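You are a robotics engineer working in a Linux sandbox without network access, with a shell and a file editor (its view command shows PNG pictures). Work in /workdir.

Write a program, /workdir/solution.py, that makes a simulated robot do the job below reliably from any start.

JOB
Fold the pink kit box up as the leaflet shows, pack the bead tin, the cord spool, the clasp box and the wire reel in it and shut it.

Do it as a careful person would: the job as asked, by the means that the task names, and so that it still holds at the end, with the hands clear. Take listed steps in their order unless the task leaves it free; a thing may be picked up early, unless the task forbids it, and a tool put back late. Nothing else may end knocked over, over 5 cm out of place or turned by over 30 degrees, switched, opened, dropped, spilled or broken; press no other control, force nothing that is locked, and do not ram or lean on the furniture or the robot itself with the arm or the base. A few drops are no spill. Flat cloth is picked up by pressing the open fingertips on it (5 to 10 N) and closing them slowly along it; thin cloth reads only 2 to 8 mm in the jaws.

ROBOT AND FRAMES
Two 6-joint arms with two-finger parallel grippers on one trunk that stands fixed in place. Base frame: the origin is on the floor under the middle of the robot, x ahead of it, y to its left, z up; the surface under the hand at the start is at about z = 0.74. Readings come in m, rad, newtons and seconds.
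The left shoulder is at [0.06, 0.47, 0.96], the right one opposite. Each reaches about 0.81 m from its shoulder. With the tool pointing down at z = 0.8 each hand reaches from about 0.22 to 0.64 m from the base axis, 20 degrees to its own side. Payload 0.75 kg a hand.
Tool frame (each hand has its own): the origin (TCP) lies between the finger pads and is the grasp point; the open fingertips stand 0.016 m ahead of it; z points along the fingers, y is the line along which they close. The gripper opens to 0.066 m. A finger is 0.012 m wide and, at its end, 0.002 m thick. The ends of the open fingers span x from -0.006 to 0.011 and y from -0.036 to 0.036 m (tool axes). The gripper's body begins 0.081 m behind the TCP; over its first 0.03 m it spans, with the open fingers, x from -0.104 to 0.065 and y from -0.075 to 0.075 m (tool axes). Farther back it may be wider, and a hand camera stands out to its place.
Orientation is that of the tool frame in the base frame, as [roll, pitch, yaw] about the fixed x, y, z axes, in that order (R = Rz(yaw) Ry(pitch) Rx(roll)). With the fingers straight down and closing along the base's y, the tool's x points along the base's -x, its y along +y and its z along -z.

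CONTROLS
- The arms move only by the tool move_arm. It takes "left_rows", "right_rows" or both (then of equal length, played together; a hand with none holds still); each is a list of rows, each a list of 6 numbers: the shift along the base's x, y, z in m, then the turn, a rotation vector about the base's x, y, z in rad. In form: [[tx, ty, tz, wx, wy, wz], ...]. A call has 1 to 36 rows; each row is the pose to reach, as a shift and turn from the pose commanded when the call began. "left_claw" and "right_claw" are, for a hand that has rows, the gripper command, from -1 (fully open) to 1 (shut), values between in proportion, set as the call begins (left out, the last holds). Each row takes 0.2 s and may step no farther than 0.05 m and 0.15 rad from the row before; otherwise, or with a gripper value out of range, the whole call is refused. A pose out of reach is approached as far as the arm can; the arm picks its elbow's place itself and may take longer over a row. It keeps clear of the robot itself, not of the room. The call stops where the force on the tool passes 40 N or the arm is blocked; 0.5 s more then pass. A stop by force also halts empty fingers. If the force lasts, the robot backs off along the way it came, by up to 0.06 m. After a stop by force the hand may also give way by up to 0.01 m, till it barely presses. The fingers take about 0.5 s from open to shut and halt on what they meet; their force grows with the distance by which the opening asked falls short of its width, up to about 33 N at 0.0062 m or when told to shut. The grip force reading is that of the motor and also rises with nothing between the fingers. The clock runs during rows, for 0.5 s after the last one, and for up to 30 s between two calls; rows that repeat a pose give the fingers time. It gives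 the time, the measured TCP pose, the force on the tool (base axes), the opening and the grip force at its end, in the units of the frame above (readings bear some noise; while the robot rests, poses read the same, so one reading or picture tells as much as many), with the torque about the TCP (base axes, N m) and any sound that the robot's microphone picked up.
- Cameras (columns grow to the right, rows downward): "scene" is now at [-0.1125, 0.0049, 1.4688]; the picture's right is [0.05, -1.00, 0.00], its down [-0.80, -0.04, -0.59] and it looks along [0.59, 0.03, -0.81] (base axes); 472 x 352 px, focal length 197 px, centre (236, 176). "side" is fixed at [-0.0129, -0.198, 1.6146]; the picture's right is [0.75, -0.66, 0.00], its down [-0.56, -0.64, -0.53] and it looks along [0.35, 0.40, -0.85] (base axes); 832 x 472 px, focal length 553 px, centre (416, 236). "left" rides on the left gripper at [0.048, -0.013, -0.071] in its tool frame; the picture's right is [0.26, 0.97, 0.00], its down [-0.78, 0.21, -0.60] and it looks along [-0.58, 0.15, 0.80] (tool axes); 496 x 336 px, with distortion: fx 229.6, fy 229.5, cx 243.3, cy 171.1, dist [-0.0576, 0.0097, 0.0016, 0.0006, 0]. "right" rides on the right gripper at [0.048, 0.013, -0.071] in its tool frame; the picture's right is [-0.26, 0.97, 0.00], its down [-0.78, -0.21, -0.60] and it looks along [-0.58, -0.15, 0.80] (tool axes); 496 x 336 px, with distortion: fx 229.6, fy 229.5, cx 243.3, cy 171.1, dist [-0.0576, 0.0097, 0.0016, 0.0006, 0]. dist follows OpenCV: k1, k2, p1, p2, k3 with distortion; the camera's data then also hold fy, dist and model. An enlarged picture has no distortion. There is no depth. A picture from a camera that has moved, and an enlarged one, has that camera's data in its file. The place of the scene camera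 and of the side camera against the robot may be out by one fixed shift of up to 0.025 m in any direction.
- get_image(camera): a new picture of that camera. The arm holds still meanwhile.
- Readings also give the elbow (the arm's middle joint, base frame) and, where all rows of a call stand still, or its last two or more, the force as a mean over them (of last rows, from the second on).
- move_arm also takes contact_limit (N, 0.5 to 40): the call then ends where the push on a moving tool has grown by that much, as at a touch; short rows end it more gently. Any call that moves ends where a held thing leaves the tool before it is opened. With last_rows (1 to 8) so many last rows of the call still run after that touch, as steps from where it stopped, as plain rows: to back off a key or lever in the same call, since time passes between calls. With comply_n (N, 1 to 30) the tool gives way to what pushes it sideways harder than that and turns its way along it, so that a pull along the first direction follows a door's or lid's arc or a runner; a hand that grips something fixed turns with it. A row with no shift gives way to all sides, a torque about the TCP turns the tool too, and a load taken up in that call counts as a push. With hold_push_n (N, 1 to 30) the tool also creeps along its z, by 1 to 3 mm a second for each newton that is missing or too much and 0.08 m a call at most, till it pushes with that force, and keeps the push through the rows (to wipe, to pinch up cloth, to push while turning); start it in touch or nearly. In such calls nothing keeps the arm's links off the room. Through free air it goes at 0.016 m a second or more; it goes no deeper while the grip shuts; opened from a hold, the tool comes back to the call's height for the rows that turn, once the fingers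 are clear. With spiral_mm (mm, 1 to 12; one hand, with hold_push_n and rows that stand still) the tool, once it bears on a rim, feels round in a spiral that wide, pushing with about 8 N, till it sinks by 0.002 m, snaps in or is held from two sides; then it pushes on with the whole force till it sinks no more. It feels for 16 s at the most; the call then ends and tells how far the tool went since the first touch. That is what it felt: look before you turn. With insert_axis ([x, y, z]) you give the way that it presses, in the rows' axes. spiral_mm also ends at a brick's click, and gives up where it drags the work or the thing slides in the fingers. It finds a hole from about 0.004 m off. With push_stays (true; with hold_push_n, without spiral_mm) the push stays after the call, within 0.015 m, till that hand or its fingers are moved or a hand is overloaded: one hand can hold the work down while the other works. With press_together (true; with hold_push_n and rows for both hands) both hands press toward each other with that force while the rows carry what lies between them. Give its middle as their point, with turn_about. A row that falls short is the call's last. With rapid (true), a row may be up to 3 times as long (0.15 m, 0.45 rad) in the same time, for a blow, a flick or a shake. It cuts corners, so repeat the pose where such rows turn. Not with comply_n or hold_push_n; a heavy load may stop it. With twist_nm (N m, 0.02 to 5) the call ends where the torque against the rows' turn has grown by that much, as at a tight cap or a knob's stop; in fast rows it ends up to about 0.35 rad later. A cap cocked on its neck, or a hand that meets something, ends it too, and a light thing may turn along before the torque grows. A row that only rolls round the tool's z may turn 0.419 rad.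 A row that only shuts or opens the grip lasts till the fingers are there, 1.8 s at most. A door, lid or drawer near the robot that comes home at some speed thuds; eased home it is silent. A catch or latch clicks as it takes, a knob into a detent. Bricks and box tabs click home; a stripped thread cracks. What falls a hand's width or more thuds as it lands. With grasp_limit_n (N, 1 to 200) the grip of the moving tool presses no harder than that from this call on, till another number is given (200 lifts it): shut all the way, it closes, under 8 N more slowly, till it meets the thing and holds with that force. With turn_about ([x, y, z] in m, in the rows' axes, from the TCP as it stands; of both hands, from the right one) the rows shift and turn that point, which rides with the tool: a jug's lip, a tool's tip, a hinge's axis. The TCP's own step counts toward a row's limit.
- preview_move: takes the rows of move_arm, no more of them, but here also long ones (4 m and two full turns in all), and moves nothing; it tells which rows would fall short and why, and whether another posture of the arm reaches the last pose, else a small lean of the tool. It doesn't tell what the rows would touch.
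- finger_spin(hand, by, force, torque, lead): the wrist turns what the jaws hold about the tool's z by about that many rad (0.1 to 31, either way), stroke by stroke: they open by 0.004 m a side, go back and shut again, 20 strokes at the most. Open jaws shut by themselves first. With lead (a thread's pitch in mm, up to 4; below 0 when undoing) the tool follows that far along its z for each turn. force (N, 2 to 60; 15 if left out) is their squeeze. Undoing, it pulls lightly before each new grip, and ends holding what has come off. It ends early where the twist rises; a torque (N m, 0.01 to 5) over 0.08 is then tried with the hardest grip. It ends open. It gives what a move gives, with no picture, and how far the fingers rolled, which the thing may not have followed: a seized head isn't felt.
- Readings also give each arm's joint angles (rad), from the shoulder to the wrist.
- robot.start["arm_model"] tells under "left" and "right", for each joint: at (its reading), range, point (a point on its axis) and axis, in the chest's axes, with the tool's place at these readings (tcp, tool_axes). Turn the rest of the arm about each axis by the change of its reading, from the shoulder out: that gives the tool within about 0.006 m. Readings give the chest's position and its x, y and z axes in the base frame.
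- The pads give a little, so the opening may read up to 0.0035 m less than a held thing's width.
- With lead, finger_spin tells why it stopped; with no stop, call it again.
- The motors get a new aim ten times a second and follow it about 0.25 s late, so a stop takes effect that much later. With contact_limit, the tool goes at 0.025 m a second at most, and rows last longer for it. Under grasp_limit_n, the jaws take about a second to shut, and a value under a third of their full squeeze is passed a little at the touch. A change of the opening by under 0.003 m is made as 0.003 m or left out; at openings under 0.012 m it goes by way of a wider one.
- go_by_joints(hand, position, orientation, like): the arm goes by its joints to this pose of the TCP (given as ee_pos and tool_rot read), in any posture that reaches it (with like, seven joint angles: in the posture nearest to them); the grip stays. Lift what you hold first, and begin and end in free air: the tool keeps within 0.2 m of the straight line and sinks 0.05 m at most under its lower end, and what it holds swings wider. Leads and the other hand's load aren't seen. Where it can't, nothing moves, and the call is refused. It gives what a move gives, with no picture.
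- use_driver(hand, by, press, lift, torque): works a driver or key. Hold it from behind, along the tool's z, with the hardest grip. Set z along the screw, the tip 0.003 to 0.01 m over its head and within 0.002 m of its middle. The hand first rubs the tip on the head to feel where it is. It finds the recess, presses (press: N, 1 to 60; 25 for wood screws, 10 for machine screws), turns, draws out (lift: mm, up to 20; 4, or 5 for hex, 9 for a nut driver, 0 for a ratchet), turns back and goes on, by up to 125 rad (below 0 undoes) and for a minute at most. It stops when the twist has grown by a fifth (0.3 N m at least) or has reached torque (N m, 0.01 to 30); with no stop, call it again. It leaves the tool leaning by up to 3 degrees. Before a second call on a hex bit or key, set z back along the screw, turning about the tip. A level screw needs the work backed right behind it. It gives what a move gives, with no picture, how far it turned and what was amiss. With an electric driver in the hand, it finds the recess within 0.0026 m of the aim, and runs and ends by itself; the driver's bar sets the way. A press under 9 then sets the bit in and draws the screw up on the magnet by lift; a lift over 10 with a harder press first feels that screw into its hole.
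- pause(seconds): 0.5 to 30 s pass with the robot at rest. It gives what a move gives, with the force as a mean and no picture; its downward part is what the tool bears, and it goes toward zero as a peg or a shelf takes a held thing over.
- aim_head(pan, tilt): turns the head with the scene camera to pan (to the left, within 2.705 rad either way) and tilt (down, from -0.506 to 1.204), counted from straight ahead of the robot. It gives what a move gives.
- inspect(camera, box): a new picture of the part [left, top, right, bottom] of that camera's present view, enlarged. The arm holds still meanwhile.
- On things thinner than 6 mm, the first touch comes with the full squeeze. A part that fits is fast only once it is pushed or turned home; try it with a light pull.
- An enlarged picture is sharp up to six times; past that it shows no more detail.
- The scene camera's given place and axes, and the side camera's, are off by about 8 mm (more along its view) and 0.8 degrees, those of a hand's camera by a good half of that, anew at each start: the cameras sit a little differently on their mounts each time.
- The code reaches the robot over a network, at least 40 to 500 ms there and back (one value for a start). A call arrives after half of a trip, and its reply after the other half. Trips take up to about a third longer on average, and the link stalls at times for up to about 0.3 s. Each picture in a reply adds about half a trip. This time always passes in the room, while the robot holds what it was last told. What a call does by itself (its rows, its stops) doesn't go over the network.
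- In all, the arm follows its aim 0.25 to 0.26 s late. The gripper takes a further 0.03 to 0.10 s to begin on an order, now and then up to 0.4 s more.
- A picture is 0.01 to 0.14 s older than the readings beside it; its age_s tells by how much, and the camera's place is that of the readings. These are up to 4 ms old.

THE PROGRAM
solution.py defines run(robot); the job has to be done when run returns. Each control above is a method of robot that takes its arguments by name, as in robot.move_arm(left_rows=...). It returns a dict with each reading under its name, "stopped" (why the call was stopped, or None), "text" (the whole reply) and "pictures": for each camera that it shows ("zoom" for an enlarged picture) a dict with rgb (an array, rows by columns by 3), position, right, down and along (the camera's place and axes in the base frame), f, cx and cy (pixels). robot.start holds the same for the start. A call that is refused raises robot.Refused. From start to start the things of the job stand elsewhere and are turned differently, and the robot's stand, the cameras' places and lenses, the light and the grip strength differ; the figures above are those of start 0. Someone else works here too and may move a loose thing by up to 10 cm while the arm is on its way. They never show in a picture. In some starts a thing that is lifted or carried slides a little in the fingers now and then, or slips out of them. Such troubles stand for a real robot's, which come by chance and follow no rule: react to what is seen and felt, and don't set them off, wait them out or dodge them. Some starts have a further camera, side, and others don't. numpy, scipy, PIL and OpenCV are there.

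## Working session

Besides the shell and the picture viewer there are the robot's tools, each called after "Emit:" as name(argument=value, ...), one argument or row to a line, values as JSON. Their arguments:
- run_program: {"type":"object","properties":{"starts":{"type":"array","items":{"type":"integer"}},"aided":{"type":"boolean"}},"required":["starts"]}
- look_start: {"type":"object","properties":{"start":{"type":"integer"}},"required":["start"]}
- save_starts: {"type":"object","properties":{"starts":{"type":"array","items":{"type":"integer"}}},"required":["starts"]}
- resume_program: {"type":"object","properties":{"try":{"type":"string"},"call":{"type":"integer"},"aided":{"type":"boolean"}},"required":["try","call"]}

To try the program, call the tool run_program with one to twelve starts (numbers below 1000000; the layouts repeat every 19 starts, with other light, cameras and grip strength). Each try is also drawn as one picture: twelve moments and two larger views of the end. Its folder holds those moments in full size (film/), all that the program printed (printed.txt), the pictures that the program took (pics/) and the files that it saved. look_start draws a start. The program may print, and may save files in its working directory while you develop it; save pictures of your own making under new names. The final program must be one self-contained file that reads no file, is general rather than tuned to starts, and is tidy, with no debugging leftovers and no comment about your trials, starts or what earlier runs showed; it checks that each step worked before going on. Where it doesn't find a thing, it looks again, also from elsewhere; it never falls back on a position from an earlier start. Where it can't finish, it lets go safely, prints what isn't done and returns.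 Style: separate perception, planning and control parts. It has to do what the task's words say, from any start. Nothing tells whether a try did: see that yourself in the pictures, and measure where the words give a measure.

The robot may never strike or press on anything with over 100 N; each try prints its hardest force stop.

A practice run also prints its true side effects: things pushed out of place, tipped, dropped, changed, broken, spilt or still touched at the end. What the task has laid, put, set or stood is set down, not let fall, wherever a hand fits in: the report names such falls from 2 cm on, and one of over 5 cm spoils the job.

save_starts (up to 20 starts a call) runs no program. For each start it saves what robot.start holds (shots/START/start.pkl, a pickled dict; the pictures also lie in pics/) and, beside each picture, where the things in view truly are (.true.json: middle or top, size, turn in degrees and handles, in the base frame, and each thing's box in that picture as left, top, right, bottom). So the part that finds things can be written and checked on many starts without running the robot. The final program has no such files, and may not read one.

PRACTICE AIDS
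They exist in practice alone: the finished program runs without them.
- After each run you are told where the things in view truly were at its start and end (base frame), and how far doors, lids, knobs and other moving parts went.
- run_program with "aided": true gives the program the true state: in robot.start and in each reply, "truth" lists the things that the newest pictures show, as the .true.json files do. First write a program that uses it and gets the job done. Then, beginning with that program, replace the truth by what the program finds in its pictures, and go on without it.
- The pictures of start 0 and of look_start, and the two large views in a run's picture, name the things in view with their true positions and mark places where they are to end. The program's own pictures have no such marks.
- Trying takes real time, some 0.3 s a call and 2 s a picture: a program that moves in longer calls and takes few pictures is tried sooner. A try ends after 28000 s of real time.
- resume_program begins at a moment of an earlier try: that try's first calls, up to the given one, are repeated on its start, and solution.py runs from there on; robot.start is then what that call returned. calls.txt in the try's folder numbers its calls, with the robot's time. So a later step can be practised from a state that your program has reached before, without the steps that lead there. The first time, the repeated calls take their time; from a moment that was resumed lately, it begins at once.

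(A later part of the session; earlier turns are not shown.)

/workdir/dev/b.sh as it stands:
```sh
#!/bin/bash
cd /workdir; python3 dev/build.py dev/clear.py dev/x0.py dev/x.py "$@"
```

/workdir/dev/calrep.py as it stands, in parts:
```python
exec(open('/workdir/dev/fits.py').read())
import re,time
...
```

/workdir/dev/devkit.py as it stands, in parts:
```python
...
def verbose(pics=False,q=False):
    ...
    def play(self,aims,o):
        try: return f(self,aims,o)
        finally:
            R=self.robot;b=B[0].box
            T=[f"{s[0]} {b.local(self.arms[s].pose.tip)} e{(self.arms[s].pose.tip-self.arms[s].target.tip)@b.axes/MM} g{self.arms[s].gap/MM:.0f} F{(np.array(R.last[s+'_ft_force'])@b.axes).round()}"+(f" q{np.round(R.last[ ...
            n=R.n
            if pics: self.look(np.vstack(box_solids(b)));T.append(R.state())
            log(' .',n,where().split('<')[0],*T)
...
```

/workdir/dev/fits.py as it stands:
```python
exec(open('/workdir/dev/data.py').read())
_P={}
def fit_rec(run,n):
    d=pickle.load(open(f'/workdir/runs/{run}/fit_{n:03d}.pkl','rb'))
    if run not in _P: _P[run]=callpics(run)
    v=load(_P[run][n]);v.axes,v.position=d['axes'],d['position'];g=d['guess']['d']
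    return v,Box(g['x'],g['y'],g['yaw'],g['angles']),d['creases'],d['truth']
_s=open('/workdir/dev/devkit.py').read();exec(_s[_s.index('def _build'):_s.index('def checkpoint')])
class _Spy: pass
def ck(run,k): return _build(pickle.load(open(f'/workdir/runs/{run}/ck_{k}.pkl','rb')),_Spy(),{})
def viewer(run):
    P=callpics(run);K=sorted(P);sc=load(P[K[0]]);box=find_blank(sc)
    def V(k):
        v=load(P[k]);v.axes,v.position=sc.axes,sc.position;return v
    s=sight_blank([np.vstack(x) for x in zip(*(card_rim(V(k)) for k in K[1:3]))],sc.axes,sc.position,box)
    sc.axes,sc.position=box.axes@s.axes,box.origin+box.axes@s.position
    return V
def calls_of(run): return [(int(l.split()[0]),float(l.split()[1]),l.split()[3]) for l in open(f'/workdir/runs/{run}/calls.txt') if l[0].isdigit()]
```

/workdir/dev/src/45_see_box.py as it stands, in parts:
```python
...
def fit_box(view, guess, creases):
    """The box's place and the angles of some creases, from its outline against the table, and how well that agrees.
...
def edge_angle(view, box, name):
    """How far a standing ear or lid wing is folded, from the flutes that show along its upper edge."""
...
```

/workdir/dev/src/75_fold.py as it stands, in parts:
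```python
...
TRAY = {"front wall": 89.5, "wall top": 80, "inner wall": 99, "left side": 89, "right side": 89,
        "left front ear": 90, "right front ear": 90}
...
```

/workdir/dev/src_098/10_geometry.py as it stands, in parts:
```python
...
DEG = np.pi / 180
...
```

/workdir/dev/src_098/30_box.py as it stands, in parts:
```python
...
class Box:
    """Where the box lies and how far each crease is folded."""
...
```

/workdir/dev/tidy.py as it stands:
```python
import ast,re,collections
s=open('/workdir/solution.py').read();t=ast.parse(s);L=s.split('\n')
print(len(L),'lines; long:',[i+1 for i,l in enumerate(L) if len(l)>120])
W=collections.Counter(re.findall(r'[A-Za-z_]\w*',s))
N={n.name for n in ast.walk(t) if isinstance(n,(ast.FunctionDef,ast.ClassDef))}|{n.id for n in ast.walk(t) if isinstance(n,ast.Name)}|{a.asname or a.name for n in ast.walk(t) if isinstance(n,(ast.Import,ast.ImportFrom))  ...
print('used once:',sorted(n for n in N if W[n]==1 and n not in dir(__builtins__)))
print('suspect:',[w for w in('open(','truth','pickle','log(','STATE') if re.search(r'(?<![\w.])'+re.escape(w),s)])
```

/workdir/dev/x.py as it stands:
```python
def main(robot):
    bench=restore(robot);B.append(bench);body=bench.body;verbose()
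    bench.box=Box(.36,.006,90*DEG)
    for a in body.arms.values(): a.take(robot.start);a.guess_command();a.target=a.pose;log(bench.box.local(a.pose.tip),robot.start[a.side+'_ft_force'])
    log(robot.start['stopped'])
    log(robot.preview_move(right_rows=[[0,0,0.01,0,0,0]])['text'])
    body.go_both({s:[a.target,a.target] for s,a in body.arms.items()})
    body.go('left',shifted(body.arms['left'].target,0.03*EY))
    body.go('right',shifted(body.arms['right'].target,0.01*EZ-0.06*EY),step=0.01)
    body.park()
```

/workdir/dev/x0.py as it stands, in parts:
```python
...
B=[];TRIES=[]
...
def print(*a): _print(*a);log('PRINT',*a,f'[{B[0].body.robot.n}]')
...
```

Emit:
resume_program(
  try="098_start416",
  call=549,
)

```text
start 416: the program ran to its end; ended at 1028 s after 5 calls; force stops 0; side effects: kit board was pushed out of place; picture: runs/100_start416/film.png
truly, at the start (base frame, m): pink kit box middle [0.297, 0.116, 0.741], turned -114.0 degrees; bead tin middle [0.377, -0.111, 0.759], turned 38.0 degrees; pink kit box inside top [0.298, 0.116, 0.743], turned -114.0 degrees; cord spool middle [0.313, -0.16, 0.759], turned 38.0 degrees; clasp box middle [0.362, -0.224, 0.759], turned 38.0 degrees; wire reel middle [0.426, -0.175, 0.758], turned 38.0 degrees; pink kit box back wall middle [0.384, 0.078, 0.741], turned to -0.0 degrees (shut 90.0, open 0.0); pink kit box right back ear middle [0.339, -0.022, 0.741], turned to 0.0 degrees (shut 90.0, open 0.0); pink kit box right side middle [0.252, 0.015, 0.741], turned to 0.0 degrees (shut 90.0, open 0.0); pink kit box lid middle [0.466, 0.042, 0.741], turned to -0.0 degrees (shut 90.0, open 0.0); goods board middle [0.37, -0.168, 0.745], turned 38.0 degrees; pink kit box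 left back ear middle [0.427, 0.179, 0.741], turned to 0.0 degrees (shut 90.0, open 0.0); pink kit box left side middle [0.341, 0.217, 0.741], turned to 0.0 degrees (shut 90.0, open 0.0); pink kit box right lid wing middle [0.429, -0.051, 0.741], turned to 0.0 degrees (shut 90.0, open 0.0); pink kit box front wall middle [0.209, 0.155, 0.741], turned to -0.0 degrees (shut 90.0, open 0.0); pink kit box left lid wing middle [0.509, 0.132, 0.741], turned to 0.0 degrees (shut 90.0, open 0.0)
truly, at the end (base frame, m): pink kit box middle [0.34, 0.017, 0.741], turned 0.0 degrees; bead tin middle [0.306, 0.052, 0.752], turned 131.0 degrees; pink kit box inside top [0.34, 0.019, 0.743], turned 0.0 degrees; cord spool middle [0.375, 0.053, 0.752], turned 130.0 degrees; clasp box middle [0.374, -0.004, 0.752], turned 92.0 degrees; wire reel middle [0.306, 0.0, 0.751], turned 130.0 degrees; pink kit box wall top middle [0.34, -0.051, 0.789], turned to 80.0 degrees (shut 90.0, open 0.0); goods board middle [0.403, -0.38, 0.745], turned 40.0 degrees; pink kit box lid flap middle [0.34, -0.041, 0.796], turned to 92.0 degrees (shut 90.0, open 0.0); pink kit box left front ear middle [0.282, -0.052, 0.766], turned to 89.6 degrees (shut 90.0, open 0.0); pink kit box left back ear middle [0.278, 0.085, 0.766], turned to 89.3 degrees (shut 90.0, open 0.0); pink kit box front wall middle [0.34, -0.054, 0.765], turned to 89.5 degrees (shut 90.0, open 0.0); pink kit box inner wall middle [0.34, -0.047, 0.767], turned to 99.0 degrees (shut 90.0, open 0.0); pink kit box back wall middle [0.339, 0.09, 0.765], turned to 86.3 degrees (shut 90.0, open 0.0); pink kit box right front ear middle [0.398, -0.051, 0.766], turned to 89.6 degrees (shut 90.0, open 0.0); pink kit box right back ear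 middle [0.4, 0.086, 0.766], turned to 89.3 degrees (shut 90.0, open 0.0)
truly, parts that move: pink kit box back wall turns from 90 (shut) to 0 (open) degrees: -0 at the start, -1.9 to 90.6 on the way, 86.3 at the end; pink kit box right back ear turns from 90 (shut) to 0 (open) degrees: 0 at the start, -27.6 to 155.2 on the way, 89.3 at the end; pink kit box right side turns from 90 (shut) to 0 (open) degrees: 0 at the start, 0 to 146.1 on the way, 88.7 at the end; pink kit box lid turns from 90 (shut) to 0 (open) degrees: -0 at the start, -0.4 to 82.2 on the way, 82.2 at the end; pink kit box left back ear turns from 90 (shut) to 0 (open) degrees: 0 at the start, -23.9 to 149.2 on the way, 89.3 at the end; pink kit box left side turns from 90 (shut) to 0 (open) degrees: 0 at the start, -0.2 to 144.7 on the way, 88.7 at the end; pink kit box right lid wing turns from 90 (shut) to 0 (open) degrees: 0 at the start, 0 to 151.5 on the way, 87.5 at the end; pink kit box front wall turns from 90 (shut) to 0 (open) degrees: -0 at the start, -0 to 91.7 on the way, 89.5 at the end
```

```bash
cd /workdir; cat runs/100_start416/out.txt | cut -c1-300
```

```text
[75.8 -4.  41.9] [-0.6, 0.8, 1.2]
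[-48.6  13.9  63.8] [-0.6, -1.6, -0.2]
stopped in row 2 (right hand): the held thing left the tool; the commanded pose is now the measured one
   >> 539 every row is in reach
every row is in reach
 . 540 run l [76.  -5.  42.3] e[ 0.2 -1.   0.4] g66 F[-0. -2.  0.] r [-48.9  13.9  63.7] e[-0.3 -0.  -0. ] g31 F[-0. -0.  0.]
 . 541 run l [106.2  -4.5  40.5] e[ 0.4 -0.6 -1.4] g66 F[-3. -4. -4.]
 . 542 run r [-109.    13.9   71.5] e[-0.4 -0.  -2.2] g31 F[ 4. -4. -3.]
 . 543 park l [274.3  79.8 198.2] e[ 0.3 -0.2 -1.8] g66 F[-2. -3.  0.] r [-287.2   80.6  198.1] e[-1.2  0.6 -1.9] g31 F[ 2. -3.  1.]
```

```bash
cd /workdir; printf 'def main(robot):\n    verbose();work(robot)\n' > dev/x.py; python3 - <<'E'
import re
s=open('/workdir/dev/devkit.py').read()
s=s.replace("R=self.robot;b=B[0].box\n","R=self.robot;b=B[0].box or Box(0,0,0)\n")
open('/workdir/dev/devkit.py','w').write(s)
E
python3 dev/build.py; python3 dev/tidy.py; python3 dev/dry.py 5 | tail -3; cat > /tmp/h.py <<'E'
exec(open('/workdir/dev/fits.py').read())
V=viewer('098_start419');w='left lid wing'
A={k:v*DEG for k,v in (TRAY|{'lid flap':55,'left back ear':80,'right back ear':80,'right lid wing':89,w:87}).items()}
v=V(405);b,a=fit_box(v,Box(.325,-.09,15*DEG,A),())
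print([round(edge_angle(v,b,n)/DEG) for n in (w,'right lid wing','left back ear','right back ear')])
E
python3 /tmp/h.py; dev/b.sh
```

```text
1990 lines; long: []
used once: ['run']
suspect: []
start 5 [0. 0.] calls 394 t 1007
[81, 90, 80, 89]
```

Emit:
run_program(
  starts=[419,420,421,422,423,424,425,426,427,428,429,430],
  aided=true,
)

```text
start 419: the program ran to its end; ended at 1195 s after 580 calls; force stops 0; side effects: none; picture: runs/101_start419/film.png
truly, at the start (base frame, m): pink kit box middle [0.273, 0.038, 0.741], turned -82.0 degrees; bead tin middle [0.328, -0.274, 0.759], turned -139.0 degrees; pink kit box inside top [0.275, 0.038, 0.743], turned -82.0 degrees; cord spool middle [0.388, -0.222, 0.759], turned -139.0 degrees; clasp box middle [0.336, -0.162, 0.759], turned -139.0 degrees; wire reel middle [0.276, -0.214, 0.758], turned -139.0 degrees; goods board middle [0.332, -0.218, 0.745], turned -139.0 degrees; pink kit box back wall middle [0.368, 0.052, 0.741], turned to -0.0 degrees (shut 90.0, open 0.0); pink kit box right side middle [0.289, -0.071, 0.741], turned to 0.0 degrees (shut 90.0, open 0.0); pink kit box front wall middle [0.179, 0.025, 0.741], turned to -0.0 degrees (shut 90.0, open 0.0); pink kit box left side middle [0.258, 0.147, 0.741], turned to 0.0 degrees (shut 90.0, open 0.0); pink kit box right back ear middle [0.382, -0.057, 0.741], turned to 0.0 degrees (shut 90.0, open 0.0); pink kit box wall top middle [0.152, 0.021, 0.741], turned to -0.0 degrees (shut 90.0, open 0.0); pink kit box left back ear middle [0.352, 0.16, 0.741], turned to 0.0 degrees (shut 90.0, open 0.0); pink kit box right front ear middle [0.192, -0.084, 0.741], turned to -0.0 degrees (shut 90.0, open 0.0); pink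 kit box left front ear middle [0.161, 0.133, 0.741], turned to -0.0 degrees (shut 90.0, open 0.0)
truly, at the end (base frame, m): pink kit box middle [0.336, 0.018, 0.741], turned 0.0 degrees; bead tin middle [0.371, -0.003, 0.752], turned -48.0 degrees; pink kit box inside top [0.336, 0.02, 0.743], turned 0.0 degrees; cord spool middle [0.305, 0.001, 0.752], turned -49.0 degrees; clasp box middle [0.309, 0.055, 0.752], turned -89.0 degrees; wire reel middle [0.37, 0.051, 0.751], turned -49.0 degrees; pink kit box left back ear middle [0.277, 0.087, 0.765], turned to 89.4 degrees (shut 90.0, open 0.0); pink kit box back wall middle [0.337, 0.091, 0.765], turned to 87.3 degrees (shut 90.0, open 0.0); pink kit box right back ear middle [0.397, 0.086, 0.765], turned to 89.4 degrees (shut 90.0, open 0.0); pink kit box lid middle [0.336, 0.026, 0.788], turned to 93.2 degrees (shut 90.0, open 0.0); pink kit box left lid wing middle [0.255, 0.024, 0.77], turned to 91.6 degrees (shut 90.0, open 0.0); pink kit box left side middle [0.25, 0.019, 0.765], turned to 89.3 degrees (shut 90.0, open 0.0); goods board middle [0.334, -0.223, 0.745], turned -139.0 degrees; pink kit box right lid wing middle [0.418, 0.022, 0.77], turned to 90.4 degrees (shut 90.0, open 0.0); pink kit box right side middle [0.423, 0.018, 0.765], turned to 89.5 degrees (shut 90.0, open 0.0); kit box leaflet middle [0.559, 0.494, 0.873], turned -82.0 degrees
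truly, parts that move: pink kit box back wall turns from 90 (shut) to 0 (open) degrees: -0 at the start, -1.9 to 90.6 on the way, 87.3 at the end; pink kit box right side turns from 90 (shut) to 0 (open) degrees: 0 at the start, 0 to 148.9 on the way, 89.5 at the end; pink kit box front wall turns from 90 (shut) to 0 (open) degrees: -0 at the start, -0 to 90.8 on the way, 89.5 at the end; pink kit box left side turns from 90 (shut) to 0 (open) degrees: 0 at the start, 0 to 150.5 on the way, 89.3 at the end; pink kit box right back ear turns from 90 (shut) to 0 (open) degrees: 0 at the start, -37.5 to 152.8 on the way, 89.4 at the end; pink kit box wall top turns from 90 (shut) to 0 (open) degrees: -0 at the start, -0.1 to 98.4 on the way, 87.5 at the end; pink kit box left back ear turns from 90 (shut) to 0 (open) degrees: 0 at the start, -44.2 to 141.3 on the way, 89.4 at the end; pink kit box right front ear turns from 90 (shut) to 0 (open) degrees: -0 at the start, -37.5 to 156 on the way, 89.6 at the end
DONE

start 420: the program ran to its end; ended at 1071 s after 565 calls; force stops 0; side effects: none; picture: runs/101_start420/film.png
truly, at the start (base frame, m): pink kit box middle [0.364, 0.168, 0.741], turned -76.0 degrees; bead tin middle [0.313, -0.044, 0.759], turned 61.0 degrees; pink kit box inside top [0.366, 0.168, 0.743], turned -76.0 degrees; cord spool middle [0.274, -0.114, 0.759], turned 61.0 degrees; clasp box middle [0.343, -0.153, 0.759], turned 61.0 degrees; wire reel middle [0.383, -0.084, 0.758], turned 61.0 degrees; pink kit box back wall middle [0.457, 0.191, 0.741], turned to -0.0 degrees (shut 90.0, open 0.0); pink kit box right side middle [0.391, 0.061, 0.741], turned to 0.0 degrees (shut 90.0, open 0.0); pink kit box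 front wall middle [0.272, 0.145, 0.741], turned to -0.0 degrees (shut 90.0, open 0.0); pink kit box left side middle [0.338, 0.275, 0.741], turned to 0.0 degrees (shut 90.0, open 0.0); pink kit box right back ear middle [0.483, 0.084, 0.741], turned to 0.0 degrees (shut 90.0, open 0.0); pink kit box wall top middle [0.246, 0.138, 0.741], turned to -0.0 degrees (shut 90.0, open 0.0); pink kit box left back ear middle [0.429, 0.297, 0.741], turned to 0.0 degrees (shut 90.0, open 0.0); pink kit box right front ear middle [0.296, 0.037, 0.741], turned to -0.0 degrees (shut 90.0, open 0.0); pink kit box left front ear middle [0.243, 0.251, 0.741], turned to -0.0 degrees (shut 90.0, open 0.0); pink kit box inner wall middle [0.22, 0.132, 0.741], turned to 0.0 degrees (shut 90.0, open 0.0)
truly, at the end (base frame, m): pink kit box middle [0.342, 0.099, 0.741], turned 0.0 degrees; bead tin middle [0.313, 0.137, 0.752], turned 154.0 degrees; pink kit box inside top [0.342, 0.1, 0.743], turned 0.0 degrees; cord spool middle [0.311, 0.079, 0.752], turned 154.0 degrees; clasp box middle [0.377, 0.076, 0.752], turned 90.0 degrees; wire reel middle [0.378, 0.13, 0.751], turned 154.0 degrees; pink kit box left back ear middle [0.282, 0.168, 0.765], turned to 89.4 degrees (shut 90.0, open 0.0); pink kit box back wall middle [0.342, 0.171, 0.765], turned to 87.3 degrees (shut 90.0, open 0.0); pink kit box lid middle [0.342, 0.106, 0.788], turned to 92.9 degrees (shut 90.0, open 0.0); pink kit box left lid wing middle [0.259, 0.104, 0.771], turned to 88.7 degrees (shut 90.0, open 0.0); pink kit box right back ear middle [0.402, 0.167, 0.765], turned to 89.4 degrees (shut 90.0, open 0.0); pink kit box left side middle [0.255, 0.099, 0.765], turned to 89.2 degrees (shut 90.0, open 0.0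); pink kit box right lid wing middle [0.423, 0.102, 0.771], turned to 92.2 degrees (shut 90.0, open 0.0); pink kit box wall top middle [0.341, 0.03, 0.789], turned to 83.8 degrees (shut 90.0, open 0.0); pink kit box right side middle [0.428, 0.098, 0.765], turned to 89.5 degrees (shut 90.0, open 0.0); pink kit box lid flap middle [0.341, 0.038, 0.769], turned to 86.1 degrees (shut 90.0, open 0.0)
truly, parts that move: pink kit box back wall turns from 90 (shut) to 0 (open) degrees: -0 at the start, -0.9 to 90.6 on the way, 87.3 at the end; pink kit box right side turns from 90 (shut) to 0 (open) degrees: 0 at the start, 0 to 148.5 on the way, 89.5 at the end; pink kit box front wall turns from 90 (shut) to 0 (open) degrees: -0 at the start, -0 to 91 on the way, 89.4 at the end; pink kit box left side turns from 90 (shut) to 0 (open) degrees: 0 at the start, -0.4 to 146.1 on the way, 89.2 at the end; pink kit box right back ear turns from 90 (shut) to 0 (open) degrees: 0 at the start, -35.6 to 154.3 on the way, 89.4 at the end; pink kit box wall top turns from 90 (shut) to 0 (open) degrees: -0 at the start, -0 to 98.3 on the way, 83.8 at the end; pink kit box left back ear turns from 90 (shut) to 0 (open) degrees: 0 at the start, -27.7 to 143.9 on the way, 89.4 at the end; pink kit box right front ear turns from 90 (shut) to 0 (open) degrees: -0 at the start, -35.7 to 152.1 on the way, 89.6 at the end
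DONE

start 421: the program ran to its end; ended at 1085 s after 566 calls; force stops 0; side effects: none; picture: runs/101_start421/film.png
truly, at the start (base frame, m): pink kit box middle [0.369, 0.144, 0.741], turned -68.0 degrees; bead tin middle [0.417, -0.166, 0.759], turned -80.0 degrees; pink kit box inside top [0.37, 0.145, 0.743], turned -68.0 degrees; cord spool middle [0.403, -0.087, 0.759], turned -80.0 degrees; clasp box middle [0.324, -0.1, 0.759], turned -80.0 degrees; wire reel middle [0.338, -0.179, 0.758], turned -80.0 degrees; goods board middle [0.37, -0.133, 0.745], turned -80.0 degrees; pink kit box front wall middle [0.28, 0.109, 0.741], turned to -0.0 degrees (shut 90.0, open 0.0); pink kit box wall top middle [0.255, 0.099, 0.741], turned to -0.0 degrees (shut 90.0, open 0.0); pink kit box right front ear middle [0.319, 0.006, 0.741], turned to -0.0 degrees (shut 90.0, open 0.0); pink kit box right side middle [0.409, 0.042, 0.741], turned to 0.0 degrees (shut 90.0, open 0.0); pink kit box inner wall middle [0.23, 0.09, 0.741], turned to 0.0 degrees (shut 90.0, open 0.0); pink kit box back wall middle [0.457, 0.18, 0.741], turned to -0.0 degrees (shut 90.0, open 0.0); pink kit box left front ear middle [0.238, 0.211, 0.741], turned to -0.0 degrees (shut 90.0, open 0.0); pink kit box left side middle [0.328, 0.247, 0.741], turned to 0.0 degrees (shut 90.0, open 0.0); pink kit box right back ear middle [0.497, 0.077, 0.741], turned to 0.0 degrees (shut 90.0, open 0.0)
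truly, at the end (base frame, m): pink kit box middle [0.334, 0.064, 0.741], turned 1.0 degrees; bead tin middle [0.301, 0.036, 0.752], turned 13.0 degrees; pink kit box inside top [0.334, 0.066, 0.743], turned 1.0 degrees; cord spool middle [0.3, 0.098, 0.752], turned 11.0 degrees; clasp box middle [0.366, 0.094, 0.752], turned 90.0 degrees; wire reel middle [0.369, 0.045, 0.751], turned 7.0 degrees; pink kit box left back ear middle [0.272, 0.131, 0.765], turned to 89.4 degrees (shut 90.0, open 0.0); pink kit box back wall middle [0.333, 0.137, 0.765], turned to 87.3 degrees (shut 90.0, open 0.0); pink kit box right back ear middle [0.393, 0.134, 0.765], turned to 89.4 degrees (shut 90.0, open 0.0); pink kit box lid middle [0.334, 0.071, 0.788], turned to 92.8 degrees (shut 90.0, open 0.0); pink kit box left lid wing middle [0.252, 0.066, 0.771], turned to 91.3 degrees (shut 90.0, open 0.0); pink kit box left side middle [0.247, 0.062, 0.765], turned to 89.2 degrees (shut 90.0, open 0.0); pink kit box right lid wing middle [0.416, 0.07, 0.771], turned to 89.6 degrees (shut 90.0, open 0.0); pink kit box right side middle [0.421, 0.066, 0.765], turned to 89.2 degrees (shut 90.0, open 0.0); pink kit box wall top middle [0.335, -0.005, 0.789], turned to 84.9 degrees (shut 90.0, open 0.0); pink kit box lid flap middle [0.335, 0.003, 0.769], turned to 85.9 degrees (shut 90.0, open 0.0)
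truly, parts that move: pink kit box front wall turns from 90 (shut) to 0 (open) degrees: -0 at the start, -0 to 91.3 on the way, 89.4 at the end; pink kit box wall top turns from 90 (shut) to 0 (open) degrees: -0 at the start, -0.1 to 98.3 on the way, 84.9 at the end; pink kit box right front ear turns from 90 (shut) to 0 (open) degrees: -0 at the start, -37.2 to 157 on the way, 89.6 at the end; pink kit box right side turns from 90 (shut) to 0 (open) degrees: 0 at the start, 0 to 148.8 on the way, 89.2 at the end; pink kit box inner wall turns from 90 (shut) to 0 (open) degrees: 0 at the start, 0 to 99.9 on the way, 95 at the end; pink kit box back wall turns from 90 (shut) to 0 (open) degrees: -0 at the start, -0.9 to 90.6 on the way, 87.3 at the end; pink kit box left front ear turns from 90 (shut) to 0 (open) degrees: -0 at the start, -30.9 to 157.5 on the way, 89.6 at the end; pink kit box left side turns from 90 (shut) to 0 (open) degrees: 0 at the start, -0.1 to 147.4 on the way, 89.2 at the end
DONE

start 422: the program ran to its end; ended at 1222 s after 587 calls; force stops 0; side effects: none; picture: runs/101_start422/film.png
truly, at the start (base frame, m): pink kit box middle [0.353, -0.049, 0.741], turned -80.0 degrees; bead tin middle [0.499, -0.306, 0.759], turned -88.0 degrees; pink kit box inside top [0.354, -0.048, 0.743], turned -80.0 degrees; cord spool middle [0.495, -0.226, 0.759], turned -88.0 degrees; clasp box middle [0.415, -0.229, 0.759], turned -88.0 degrees; wire reel middle [0.419, -0.309, 0.758], turned -88.0 degrees; pink kit box left side middle [0.333, 0.06, 0.741], turned to 0.0 degrees (shut 90.0, open 0.0); pink kit box left back ear middle [0.426, 0.076, 0.741], turned to 0.0 degrees (shut 90.0, open 0.0); pink kit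 box back wall middle [0.446, -0.032, 0.741], turned to -0.0 degrees (shut 90.0, open 0.0); pink kit box left front ear middle [0.237, 0.043, 0.741], turned to -0.0 degrees (shut 90.0, open 0.0); pink kit box front wall middle [0.259, -0.065, 0.741], turned to -0.0 degrees (shut 90.0, open 0.0); pink kit box wall top middle [0.232, -0.07, 0.741], turned to -0.0 degrees (shut 90.0, open 0.0); pink kit box inner wall middle [0.206, -0.075, 0.741], turned to -0.0 degrees (shut 90.0, open 0.0); pink kit box right side middle [0.372, -0.157, 0.741], turned to 0.0 degrees (shut 90.0, open 0.0); pink kit box left lid wing middle [0.52, 0.083, 0.741], turned to 0.0 degrees (shut 90.0, open 0.0); pink kit box lid middle [0.535, -0.016, 0.741], turned to -0.0 degrees (shut 90.0, open 0.0)
truly, at the end (base frame, m): pink kit box middle [0.34, 0.027, 0.741], turned 2.0 degrees; bead tin middle [0.376, 0.006, 0.752], turned 3.0 degrees; pink kit box inside top [0.34, 0.029, 0.743], turned 2.0 degrees; cord spool middle [0.375, 0.061, 0.752], turned 2.0 degrees; clasp box middle [0.309, 0.058, 0.752], turned 92.0 degrees; wire reel middle [0.31, 0.003, 0.751], turned 3.0 degrees; pink kit box left back ear middle [0.278, 0.094, 0.765], turned to 89.5 degrees (shut 90.0, open 0.0); pink kit box back wall middle [0.338, 0.1, 0.765], turned to 87.3 degrees (shut 90.0, open 0.0); pink kit box right back ear middle [0.398, 0.098, 0.765], turned to 89.4 degrees (shut 90.0, open 0.0); pink kit box lid middle [0.34, 0.034, 0.788], turned to 92.8 degrees (shut 90.0, open 0.0); pink kit box left lid wing middle [0.258, 0.029, 0.771], turned to 89.7 degrees (shut 90.0, open 0.0); pink kit box left side middle [0.253, 0.025, 0.765], turned to 89.2 degrees (shut 90.0, open 0.0); pink kit box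 right lid wing middle [0.421, 0.034, 0.771], turned to 91.6 degrees (shut 90.0, open 0.0); pink kit box right side middle [0.427, 0.03, 0.765], turned to 89.2 degrees (shut 90.0, open 0.0); pink kit box wall top middle [0.342, -0.041, 0.789], turned to 84.3 degrees (shut 90.0, open 0.0); goods board middle [0.454, -0.278, 0.745], turned -87.0 degrees
truly, parts that move: pink kit box left side turns from 90 (shut) to 0 (open) degrees: 0 at the start, -0.2 to 145.6 on the way, 89.2 at the end; pink kit box left back ear turns from 90 (shut) to 0 (open) degrees: 0 at the start, -26.2 to 149 on the way, 89.5 at the end; pink kit box back wall turns from 90 (shut) to 0 (open) degrees: -0 at the start, -1.5 to 90.6 on the way, 87.3 at the end; pink kit box left front ear turns from 90 (shut) to 0 (open) degrees: -0 at the start, -26.3 to 156.5 on the way, 89.6 at the end; pink kit box front wall turns from 90 (shut) to 0 (open) degrees: -0 at the start, -0 to 92.1 on the way, 89.4 at the end; pink kit box wall top turns from 90 (shut) to 0 (open) degrees: -0 at the start, -0.1 to 98.5 on the way, 84.3 at the end; pink kit box inner wall turns from 90 (shut) to 0 (open) degrees: -0 at the start, -0 to 100.3 on the way, 95.2 at the end; pink kit box right side turns from 90 (shut) to 0 (open) degrees: 0 at the start, 0 to 148.4 on the way, 89.2 at the end
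Trouble trying to measure the left arm: too few pictures agree
DONE

start 423: the program ran to its end; ended at 1168 s after 605 calls; force stops 0; side effects: none; picture: runs/101_start423/film.png
truly, at the start (base frame, m): pink kit box middle [0.332, 0.147, 0.741], turned -67.0 degrees; bead tin middle [0.414, -0.033, 0.759], turned 15.0 degrees; pink kit box inside top [0.334, 0.148, 0.743], turned -67.0 degrees; cord spool middle [0.336, -0.054, 0.759], turned 15.0 degrees; clasp box middle [0.357, -0.131, 0.759], turned 15.0 degrees; wire reel middle [0.434, -0.111, 0.758], turned 15.0 degrees; pink kit box back wall middle [0.42, 0.184, 0.741], turned to -0.0 degrees (shut 90.0, open 0.0); pink kit box left back ear middle [0.377, 0.285, 0.741], turned to 0.0 degrees (shut 90.0, open 0.0); goods board middle [0.385, -0.082, 0.745], turned 15.0 degrees; pink kit box left side middle [0.29, 0.249, 0.741], turned to 0.0 degrees (shut 90.0, open 0.0); pink kit box right back ear middle [0.462, 0.082, 0.741], turned to 0.0 degrees (shut 90.0, open 0.0); pink kit box lid middle [0.503, 0.218, 0.741], turned to -0.0 degrees (shut 90.0, open 0.0); pink kit box right side middle [0.375, 0.045, 0.741], turned to 0.0 degrees (shut 90.0, open 0.0); pink kit box front wall middle [0.244, 0.11, 0.741], turned to -0.0 degrees (shut 90.0, open 0.0); pink kit box left lid wing middle [0.468, 0.312, 0.741], turned to 0.0 degrees (shut 90.0, open 0.0); pink kit box right lid wing middle [0.545, 0.128, 0.741], turned to 0.0 degrees (shut 90.0, open 0.0)
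truly, at the end (base frame, m): pink kit box middle [0.342, 0.114, 0.741], turned 1.0 degrees; bead tin middle [0.308, 0.15, 0.752], turned 110.0 degrees; pink kit box inside top [0.342, 0.115, 0.743], turned 1.0 degrees; cord spool middle [0.38, 0.149, 0.752], turned 106.0 degrees; clasp box middle [0.379, 0.095, 0.752], turned 91.0 degrees; wire reel middle [0.312, 0.096, 0.751], turned 110.0 degrees; pink kit box left back ear middle [0.281, 0.181, 0.765], turned to 89.4 degrees (shut 90.0, open 0.0); pink kit box back wall middle [0.341, 0.186, 0.765], turned to 87.3 degrees (shut 90.0, open 0.0); pink kit box lid middle [0.342, 0.121, 0.788], turned to 92.8 degrees (shut 90.0, open 0.0); pink kit box right back ear middle [0.401, 0.183, 0.765], turned to 89.5 degrees (shut 90.0, open 0.0); pink kit box left lid wing middle [0.259, 0.116, 0.771], turned to 87.6 degrees (shut 90.0, open 0.0); pink kit box left side middle [0.255, 0.112, 0.765], turned to 89.2 degrees (shut 90.0, open 0.0); pink kit box right lid wing middle [0.424, 0.12, 0.771], turned to 90.6 degrees (shut 90.0, open 0.0); pink kit box right side middle [0.429, 0.115, 0.765], turned to 89.2 degrees (shut 90.0, open 0.0); pink kit box wall top middle [0.344, 0.045, 0.789], turned to 83.3 degrees (shut 90.0, open 0.0); pink kit box lid flap middle [0.343, 0.054, 0.769], turned to 86.8 degrees (shut 90.0, open 0.0)
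truly, parts that move: pink kit box back wall turns from 90 (shut) to 0 (open) degrees: -0 at the start, -2.5 to 90.6 on the way, 87.3 at the end; pink kit box left back ear turns from 90 (shut) to 0 (open) degrees: 0 at the start, -24 to 151.2 on the way, 89.4 at the end; pink kit box left side turns from 90 (shut) to 0 (open) degrees: 0 at the start, -0.4 to 144.8 on the way, 89.2 at the end; pink kit box right back ear turns from 90 (shut) to 0 (open) degrees: 0 at the start, -32.7 to 154.1 on the way, 89.5 at the end; pink kit box lid turns from 90 (shut) to 0 (open) degrees: -0 at the start, -0.8 to 92.8 on the way, 92.8 at the end; pink kit box right side turns from 90 (shut) to 0 (open) degrees: 0 at the start, -0.1 to 147.8 on the way, 89.2 at the end; pink kit box front wall turns from 90 (shut) to 0 (open) degrees: -0 at the start, -0 to 91.9 on the way, 89.4 at the end; pink kit box left lid wing turns from 90 (shut) to 0 (open) degrees: 0 at the start, 0 to 150.2 on the way, 87.6 at the end
DONE

start 424: the program ran to its end; ended at 1101 s after 552 calls; force stops 0; side effects: none; picture: runs/101_start424/film.png
truly, at the start (base frame, m): pink kit box middle [0.392, 0.145, 0.741], turned -69.0 degrees; bead tin middle [0.339, -0.089, 0.759], turned 126.0 degrees; pink kit box inside top [0.393, 0.145, 0.743], turned -69.0 degrees; cord spool middle [0.386, -0.154, 0.759], turned 126.0 degrees; clasp box middle [0.451, -0.107, 0.759], turned 126.0 degrees; wire reel middle [0.404, -0.042, 0.758], turned 126.0 degrees; pink kit box front wall middle [0.303, 0.111, 0.741], turned to -0.0 degrees (shut 90.0, open 0.0); pink kit box back wall middle [0.481, 0.178, 0.741], turned to -0.0 degrees (shut 90.0, open 0.0); pink kit box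 left side middle [0.353, 0.248, 0.741], turned to 0.0 degrees (shut 90.0, open 0.0); pink kit box right side middle [0.43, 0.041, 0.741], turned to 0.0 degrees (shut 90.0, open 0.0); pink kit box wall top middle [0.277, 0.102, 0.741], turned to -0.0 degrees (shut 90.0, open 0.0); pink kit box left front ear middle [0.262, 0.214, 0.741], turned to -0.0 degrees (shut 90.0, open 0.0); pink kit box inner wall middle [0.253, 0.093, 0.741], turned to 0.0 degrees (shut 90.0, open 0.0); pink kit box right front ear middle [0.339, 0.007, 0.741], turned to -0.0 degrees (shut 90.0, open 0.0); pink kit box left back ear middle [0.442, 0.281, 0.741], turned to 0.0 degrees (shut 90.0, open 0.0); pink kit box right back ear middle [0.519, 0.075, 0.741], turned to 0.0 degrees (shut 90.0, open 0.0)
truly, at the end (base frame, m): pink kit box middle [0.337, 0.098, 0.741], turned 0.0 degrees; bead tin middle [0.376, 0.129, 0.752], turned -148.0 degrees; pink kit box inside top [0.337, 0.1, 0.743], turned 0.0 degrees; cord spool middle [0.375, 0.073, 0.752], turned -143.0 degrees; clasp box middle [0.304, 0.076, 0.752], turned -89.0 degrees; wire reel middle [0.308, 0.133, 0.751], turned -143.0 degrees; pink kit box left back ear middle [0.276, 0.166, 0.765], turned to 89.4 degrees (shut 90.0, open 0.0); pink kit box back wall middle [0.337, 0.171, 0.765], turned to 87.3 degrees (shut 90.0, open 0.0); pink kit box lid middle [0.337, 0.105, 0.788], turned to 92.7 degrees (shut 90.0, open 0.0); pink kit box right back ear middle [0.397, 0.166, 0.765], turned to 89.5 degrees (shut 90.0, open 0.0); pink kit box left lid wing middle [0.255, 0.102, 0.771], turned to 91.0 degrees (shut 90.0, open 0.0); pink kit box left side middle [0.25, 0.098, 0.765], turned to 89.2 degrees (shut 90.0, open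 0.0); pink kit box right lid wing middle [0.419, 0.102, 0.771], turned to 89.2 degrees (shut 90.0, open 0.0); pink kit box right side middle [0.424, 0.098, 0.765], turned to 89.2 degrees (shut 90.0, open 0.0); pink kit box wall top middle [0.337, 0.029, 0.789], turned to 81.9 degrees (shut 90.0, open 0.0); pink kit box lid flap middle [0.337, 0.038, 0.769], turned to 86.5 degrees (shut 90.0, open 0.0)
truly, parts that move: pink kit box front wall turns from 90 (shut) to 0 (open) degrees: -0 at the start, -0 to 92 on the way, 89.5 at the end; pink kit box back wall turns from 90 (shut) to 0 (open) degrees: -0 at the start, -1 to 90.6 on the way, 87.3 at the end; pink kit box left side turns from 90 (shut) to 0 (open) degrees: 0 at the start, -0.2 to 146.4 on the way, 89.2 at the end; pink kit box right side turns from 90 (shut) to 0 (open) degrees: 0 at the start, 0 to 146.5 on the way, 89.2 at the end; pink kit box wall top turns from 90 (shut) to 0 (open) degrees: -0 at the start, -0.1 to 98.4 on the way, 81.9 at the end; pink kit box left front ear turns from 90 (shut) to 0 (open) degrees: -0 at the start, -27.9 to 156.7 on the way, 89.6 at the end; pink kit box inner wall turns from 90 (shut) to 0 (open) degrees: 0 at the start, 0 to 100 on the way, 97.6 at the end; pink kit box right front ear turns from 90 (shut) to 0 (open) degrees: -0 at the start, -27.9 to 160.1 on the way, 89.6 at the end
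DONE

start 425: the program ran to its end; ended at 1241 s after 574 calls; force stops 0; side effects: none; picture: runs/101_start425/film.png
truly, at the start (base frame, m): pink kit box middle [0.348, 0.189, 0.741], turned -125.0 degrees; bead tin middle [0.381, -0.132, 0.759], turned -5.0 degrees; pink kit box inside top [0.349, 0.188, 0.743], turned -125.0 degrees; cord spool middle [0.302, -0.125, 0.759], turned -5.0 degrees; clasp box middle [0.294, -0.204, 0.759], turned -5.0 degrees; wire reel middle [0.374, -0.212, 0.758], turned -5.0 degrees; goods board middle [0.338, -0.168, 0.745], turned -5.0 degrees; pink kit box right side middle [0.284, 0.099, 0.741], turned to 0.0 degrees (shut 90.0, open 0.0); pink kit box back wall middle [0.425, 0.134, 0.741], turned to -0.0 degrees (shut 90.0, open 0.0); pink kit box front wall middle [0.27, 0.244, 0.741], turned to -0.0 degrees (shut 90.0, open 0.0); pink kit box right back ear middle [0.361, 0.044, 0.741], turned to 0.0 degrees (shut 90.0, open 0.0); pink kit box right front ear middle [0.204, 0.155, 0.741], turned to -0.0 degrees (shut 90.0, open 0.0); pink kit box wall top middle [0.248, 0.259, 0.741], turned to -0.0 degrees (shut 90.0, open 0.0); pink kit box inner wall middle [0.226, 0.275, 0.741], turned to 0.0 degrees (shut 90.0, open 0.0); pink kit box left side middle [0.411, 0.278, 0.741], turned to 0.0 degrees (shut 90.0, open 0.0); pink kit box left back ear middle [0.488, 0.224, 0.741], turned to 0.0 degrees (shut 90.0, open 0.0)
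truly, at the end (base frame, m): pink kit box middle [0.344, 0.03, 0.741], turned 0.0 degrees; bead tin middle [0.378, 0.065, 0.752], turned 84.0 degrees; pink kit box inside top [0.344, 0.031, 0.743], turned 0.0 degrees; cord spool middle [0.312, 0.064, 0.752], turned 85.0 degrees; clasp box middle [0.31, 0.011, 0.752], turned 91.0 degrees; wire reel middle [0.378, 0.011, 0.751], turned 84.0 degrees; pink kit box left back ear middle [0.283, 0.098, 0.765], turned to 89.5 degrees (shut 90.0, open 0.0); pink kit box back wall middle [0.343, 0.102, 0.765], turned to 87.3 degrees (shut 90.0, open 0.0); pink kit box right back ear middle [0.404, 0.098, 0.765], turned to 89.5 degrees (shut 90.0, open 0.0); pink kit box lid middle [0.344, 0.037, 0.788], turned to 93.0 degrees (shut 90.0, open 0.0); pink kit box left lid wing middle [0.262, 0.034, 0.77], turned to 90.9 degrees (shut 90.0, open 0.0); pink kit box left side middle [0.257, 0.029, 0.765], turned to 89.2 degrees (shut 90.0, open 0.0); pink kit box right lid wing middle [0.426, 0.034, 0.77], turned to 88.9 degrees (shut 90.0, open 0.0); pink kit box right side middle [0.43, 0.03, 0.765], turned to 89.2 degrees (shut 90.0, open 0.0); pink kit box wall top middle [0.344, -0.039, 0.789], turned to 85.8 degrees (shut 90.0, open 0.0); pink kit box lid flap middle [0.344, -0.031, 0.769], turned to 85.2 degrees (shut 90.0, open 0.0)
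truly, parts that move: pink kit box right side turns from 90 (shut) to 0 (open) degrees: 0 at the start, 0 to 145.9 on the way, 89.2 at the end; pink kit box back wall turns from 90 (shut) to 0 (open) degrees: -0 at the start, -1 to 90.6 on the way, 87.3 at the end; pink kit box front wall turns from 90 (shut) to 0 (open) degrees: -0 at the start, -0 to 90.8 on the way, 89.5 at the end; pink kit box right back ear turns from 90 (shut) to 0 (open) degrees: 0 at the start, -27 to 147.8 on the way, 89.5 at the end; pink kit box right front ear turns from 90 (shut) to 0 (open) degrees: -0 at the start, -27 to 150.4 on the way, 89.6 at the end; pink kit box wall top turns from 90 (shut) to 0 (open) degrees: -0 at the start, -0.1 to 98 on the way, 85.8 at the end; pink kit box inner wall turns from 90 (shut) to 0 (open) degrees: 0 at the start, 0 to 99.9 on the way, 94.8 at the end; pink kit box left side turns from 90 (shut) to 0 (open) degrees: 0 at the start, 0 to 146.9 on the way, 89.2 at the end
DONE

start 426: the program ran to its end; ended at 1149 s after 570 calls; force stops 0; side effects: none; picture: runs/101_start426/film.png
truly, at the start (base frame, m): pink kit box middle [0.344, 0.175, 0.741], turned -97.0 degrees; bead tin middle [0.473, -0.086, 0.759], turned -15.0 degrees; pink kit box inside top [0.346, 0.175, 0.743], turned -97.0 degrees; cord spool middle [0.395, -0.066, 0.759], turned -15.0 degrees; clasp box middle [0.375, -0.143, 0.759], turned -15.0 degrees; wire reel middle [0.452, -0.164, 0.758], turned -15.0 degrees; goods board middle [0.424, -0.115, 0.745], turned -15.0 degrees; pink kit box right side middle [0.331, 0.066, 0.741], turned to 0.0 degrees (shut 90.0, open 0.0); pink kit box front wall middle [0.249, 0.186, 0.741],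 turned to -0.0 degrees (shut 90.0, open 0.0); pink kit box right front ear middle [0.235, 0.077, 0.741], turned to -0.0 degrees (shut 90.0, open 0.0); pink kit box back wall middle [0.439, 0.164, 0.741], turned to -0.0 degrees (shut 90.0, open 0.0); pink kit box right back ear middle [0.425, 0.055, 0.741], turned to 0.0 degrees (shut 90.0, open 0.0); pink kit box wall top middle [0.223, 0.189, 0.741], turned to -0.0 degrees (shut 90.0, open 0.0); pink kit box inner wall middle [0.196, 0.192, 0.741], turned to -0.0 degrees (shut 90.0, open 0.0); pink kit box left side middle [0.357, 0.284, 0.741], turned to 0.0 degrees (shut 90.0, open 0.0); pink kit box left front ear middle [0.26, 0.296, 0.741], turned to -0.0 degrees (shut 90.0, open 0.0)
truly, at the end (base frame, m): pink kit box middle [0.348, 0.081, 0.741], turned 0.0 degrees; bead tin middle [0.383, 0.114, 0.752], turned 75.0 degrees; cord spool middle [0.314, 0.111, 0.752], turned 76.0 degrees; clasp box middle [0.315, 0.063, 0.752], turned 91.0 degrees; wire reel middle [0.381, 0.057, 0.751], turned 76.0 degrees; pink kit box left back ear middle [0.288, 0.15, 0.765], turned to 89.5 degrees (shut 90.0, open 0.0); pink kit box back wall middle [0.348, 0.154, 0.765], turned to 87.3 degrees (shut 90.0, open 0.0); pink kit box right back ear middle [0.408, 0.149, 0.765], turned to 89.5 degrees (shut 90.0, open 0.0); pink kit box lid middle [0.348, 0.088, 0.788], turned to 92.8 degrees (shut 90.0, open 0.0); pink kit box left lid wing middle [0.266, 0.086, 0.771], turned to 89.4 degrees (shut 90.0, open 0.0); pink kit box left side middle [0.261, 0.082, 0.765], turned to 89.2 degrees (shut 90.0, open 0.0); pink kit box right lid wing middle [0.43, 0.085, 0.771], turned to 90.2 degrees (shut 90.0, open 0.0); pink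 kit box right side middle [0.435, 0.081, 0.765], turned to 89.2 degrees (shut 90.0, open 0.0); pink kit box wall top middle [0.347, 0.013, 0.789], turned to 83.6 degrees (shut 90.0, open 0.0); pink kit box lid flap middle [0.347, 0.021, 0.769], turned to 85.6 degrees (shut 90.0, open 0.0); pink kit box left front ear middle [0.29, 0.013, 0.765], turned to 89.6 degrees (shut 90.0, open 0.0)
truly, parts that move: pink kit box right side turns from 90 (shut) to 0 (open) degrees: 0 at the start, 0 to 146.9 on the way, 89.2 at the end; pink kit box front wall turns from 90 (shut) to 0 (open) degrees: -0 at the start, -0 to 91.4 on the way, 89.5 at the end; pink kit box right front ear turns from 90 (shut) to 0 (open) degrees: -0 at the start, -28.5 to 156.3 on the way, 89.6 at the end; pink kit box back wall turns from 90 (shut) to 0 (open) degrees: -0 at the start, -1 to 90.6 on the way, 87.3 at the end; pink kit box right back ear turns from 90 (shut) to 0 (open) degrees: 0 at the start, -28.5 to 158.5 on the way, 89.5 at the end; pink kit box wall top turns from 90 (shut) to 0 (open) degrees: -0 at the start, -0.1 to 98.5 on the way, 83.6 at the end; pink kit box inner wall turns from 90 (shut) to 0 (open) degrees: -0 at the start, -0 to 100.1 on the way, 96.6 at the end; pink kit box left side turns from 90 (shut) to 0 (open) degrees: 0 at the start, 0 to 146.2 on the way, 89.2 at the end
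DONE

start 427: the program ran to its end; ended at 1042 s after 552 calls; force stops 0; side effects: none; picture: runs/101_start427/film.png
truly, at the start (base frame, m): pink kit box middle [0.357, 0.127, 0.741], turned -85.0 degrees; bead tin middle [0.421, -0.058, 0.759], turned 13.0 degrees; pink kit box inside top [0.359, 0.127, 0.743], turned -85.0 degrees; cord spool middle [0.343, -0.076, 0.759], turned 13.0 degrees; clasp box middle [0.361, -0.154, 0.759], turned 13.0 degrees; wire reel middle [0.439, -0.136, 0.758], turned 13.0 degrees; goods board middle [0.391, -0.106, 0.745], turned 13.0 degrees; pink kit box front wall middle [0.263, 0.119, 0.741], turned to -0.0 degrees (shut 90.0, open 0.0); pink kit box wall top middle [0.236, 0.117, 0.741], turned to -0.0 degrees (shut 90.0, open 0.0); pink kit box left side middle [0.348, 0.237, 0.741], turned to 0.0 degrees (shut 90.0, open 0.0); pink kit box left front ear middle [0.251, 0.229, 0.741], turned to -0.0 degrees (shut 90.0, open 0.0); pink kit box inner wall middle [0.209, 0.114, 0.741], turned to 0.0 degrees (shut 90.0, open 0.0); pink kit box right side middle [0.367, 0.018, 0.741], turned to 0.0 degrees (shut 90.0, open 0.0); pink kit box back wall middle [0.452, 0.136, 0.741], turned to -0.0 degrees (shut 90.0, open 0.0); pink kit box right front ear middle [0.27, 0.009, 0.741], turned to -0.0 degrees (shut 90.0, open 0.0); pink kit box left back ear middle [0.442, 0.245, 0.741], turned to 0.0 degrees (shut 90.0, open 0.0)
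truly, at the end (base frame, m): pink kit box middle [0.339, 0.09, 0.741], turned -1.0 degrees; bead tin middle [0.309, 0.119, 0.752], turned 102.0 degrees; pink kit box inside top [0.339, 0.091, 0.743], turned -1.0 degrees; cord spool middle [0.375, 0.118, 0.752], turned 101.0 degrees; clasp box middle [0.373, 0.066, 0.752], turned 88.0 degrees; wire reel middle [0.307, 0.07, 0.751], turned 100.0 degrees; pink kit box left back ear middle [0.28, 0.16, 0.765], turned to 89.5 degrees (shut 90.0, open 0.0); pink kit box back wall middle [0.341, 0.162, 0.765], turned to 87.3 degrees (shut 90.0, open 0.0); pink kit box lid middle [0.339, 0.097, 0.788], turned to 92.7 degrees (shut 90.0, open 0.0); pink kit box right back ear middle [0.401, 0.157, 0.765], turned to 89.5 degrees (shut 90.0, open 0.0); pink kit box left lid wing middle [0.257, 0.096, 0.771], turned to 89.5 degrees (shut 90.0, open 0.0); pink kit box left side middle [0.252, 0.092, 0.765], turned to 89.2 degrees (shut 90.0, open 0.0); pink kit box right lid wing middle [0.421, 0.092, 0.771], turned to 89.0 degrees (shut 90.0, open 0.0); pink kit box right side middle [0.426, 0.087, 0.765], turned to 89.2 degrees (shut 90.0, open 0.0); pink kit box wall top middle [0.337, 0.021, 0.789], turned to 81.6 degrees (shut 90.0, open 0.0); pink kit box lid flap middle [0.338, 0.029, 0.769], turned to 86.8 degrees (shut 90.0, open 0.0)
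truly, parts that move: pink kit box front wall turns from 90 (shut) to 0 (open) degrees: -0 at the start, -0 to 91.3 on the way, 89.4 at the end; pink kit box wall top turns from 90 (shut) to 0 (open) degrees: -0 at the start, -0 to 97.8 on the way, 81.6 at the end; pink kit box left side turns from 90 (shut) to 0 (open) degrees: 0 at the start, -0.4 to 145.9 on the way, 89.2 at the end; pink kit box left front ear turns from 90 (shut) to 0 (open) degrees: -0 at the start, -27.2 to 157 on the way, 89.6 at the end; pink kit box inner wall turns from 90 (shut) to 0 (open) degrees: 0 at the start, 0 to 99.6 on the way, 97.4 at the end; pink kit box right side turns from 90 (shut) to 0 (open) degrees: 0 at the start, 0 to 147.9 on the way, 89.2 at the end; pink kit box back wall turns from 90 (shut) to 0 (open) degrees: -0 at the start, -0.9 to 90.6 on the way, 87.3 at the end; pink kit box right front ear turns from 90 (shut) to 0 (open) degrees: -0 at the start, -32.9 to 154.2 on the way, 89.6 at the end
DONE

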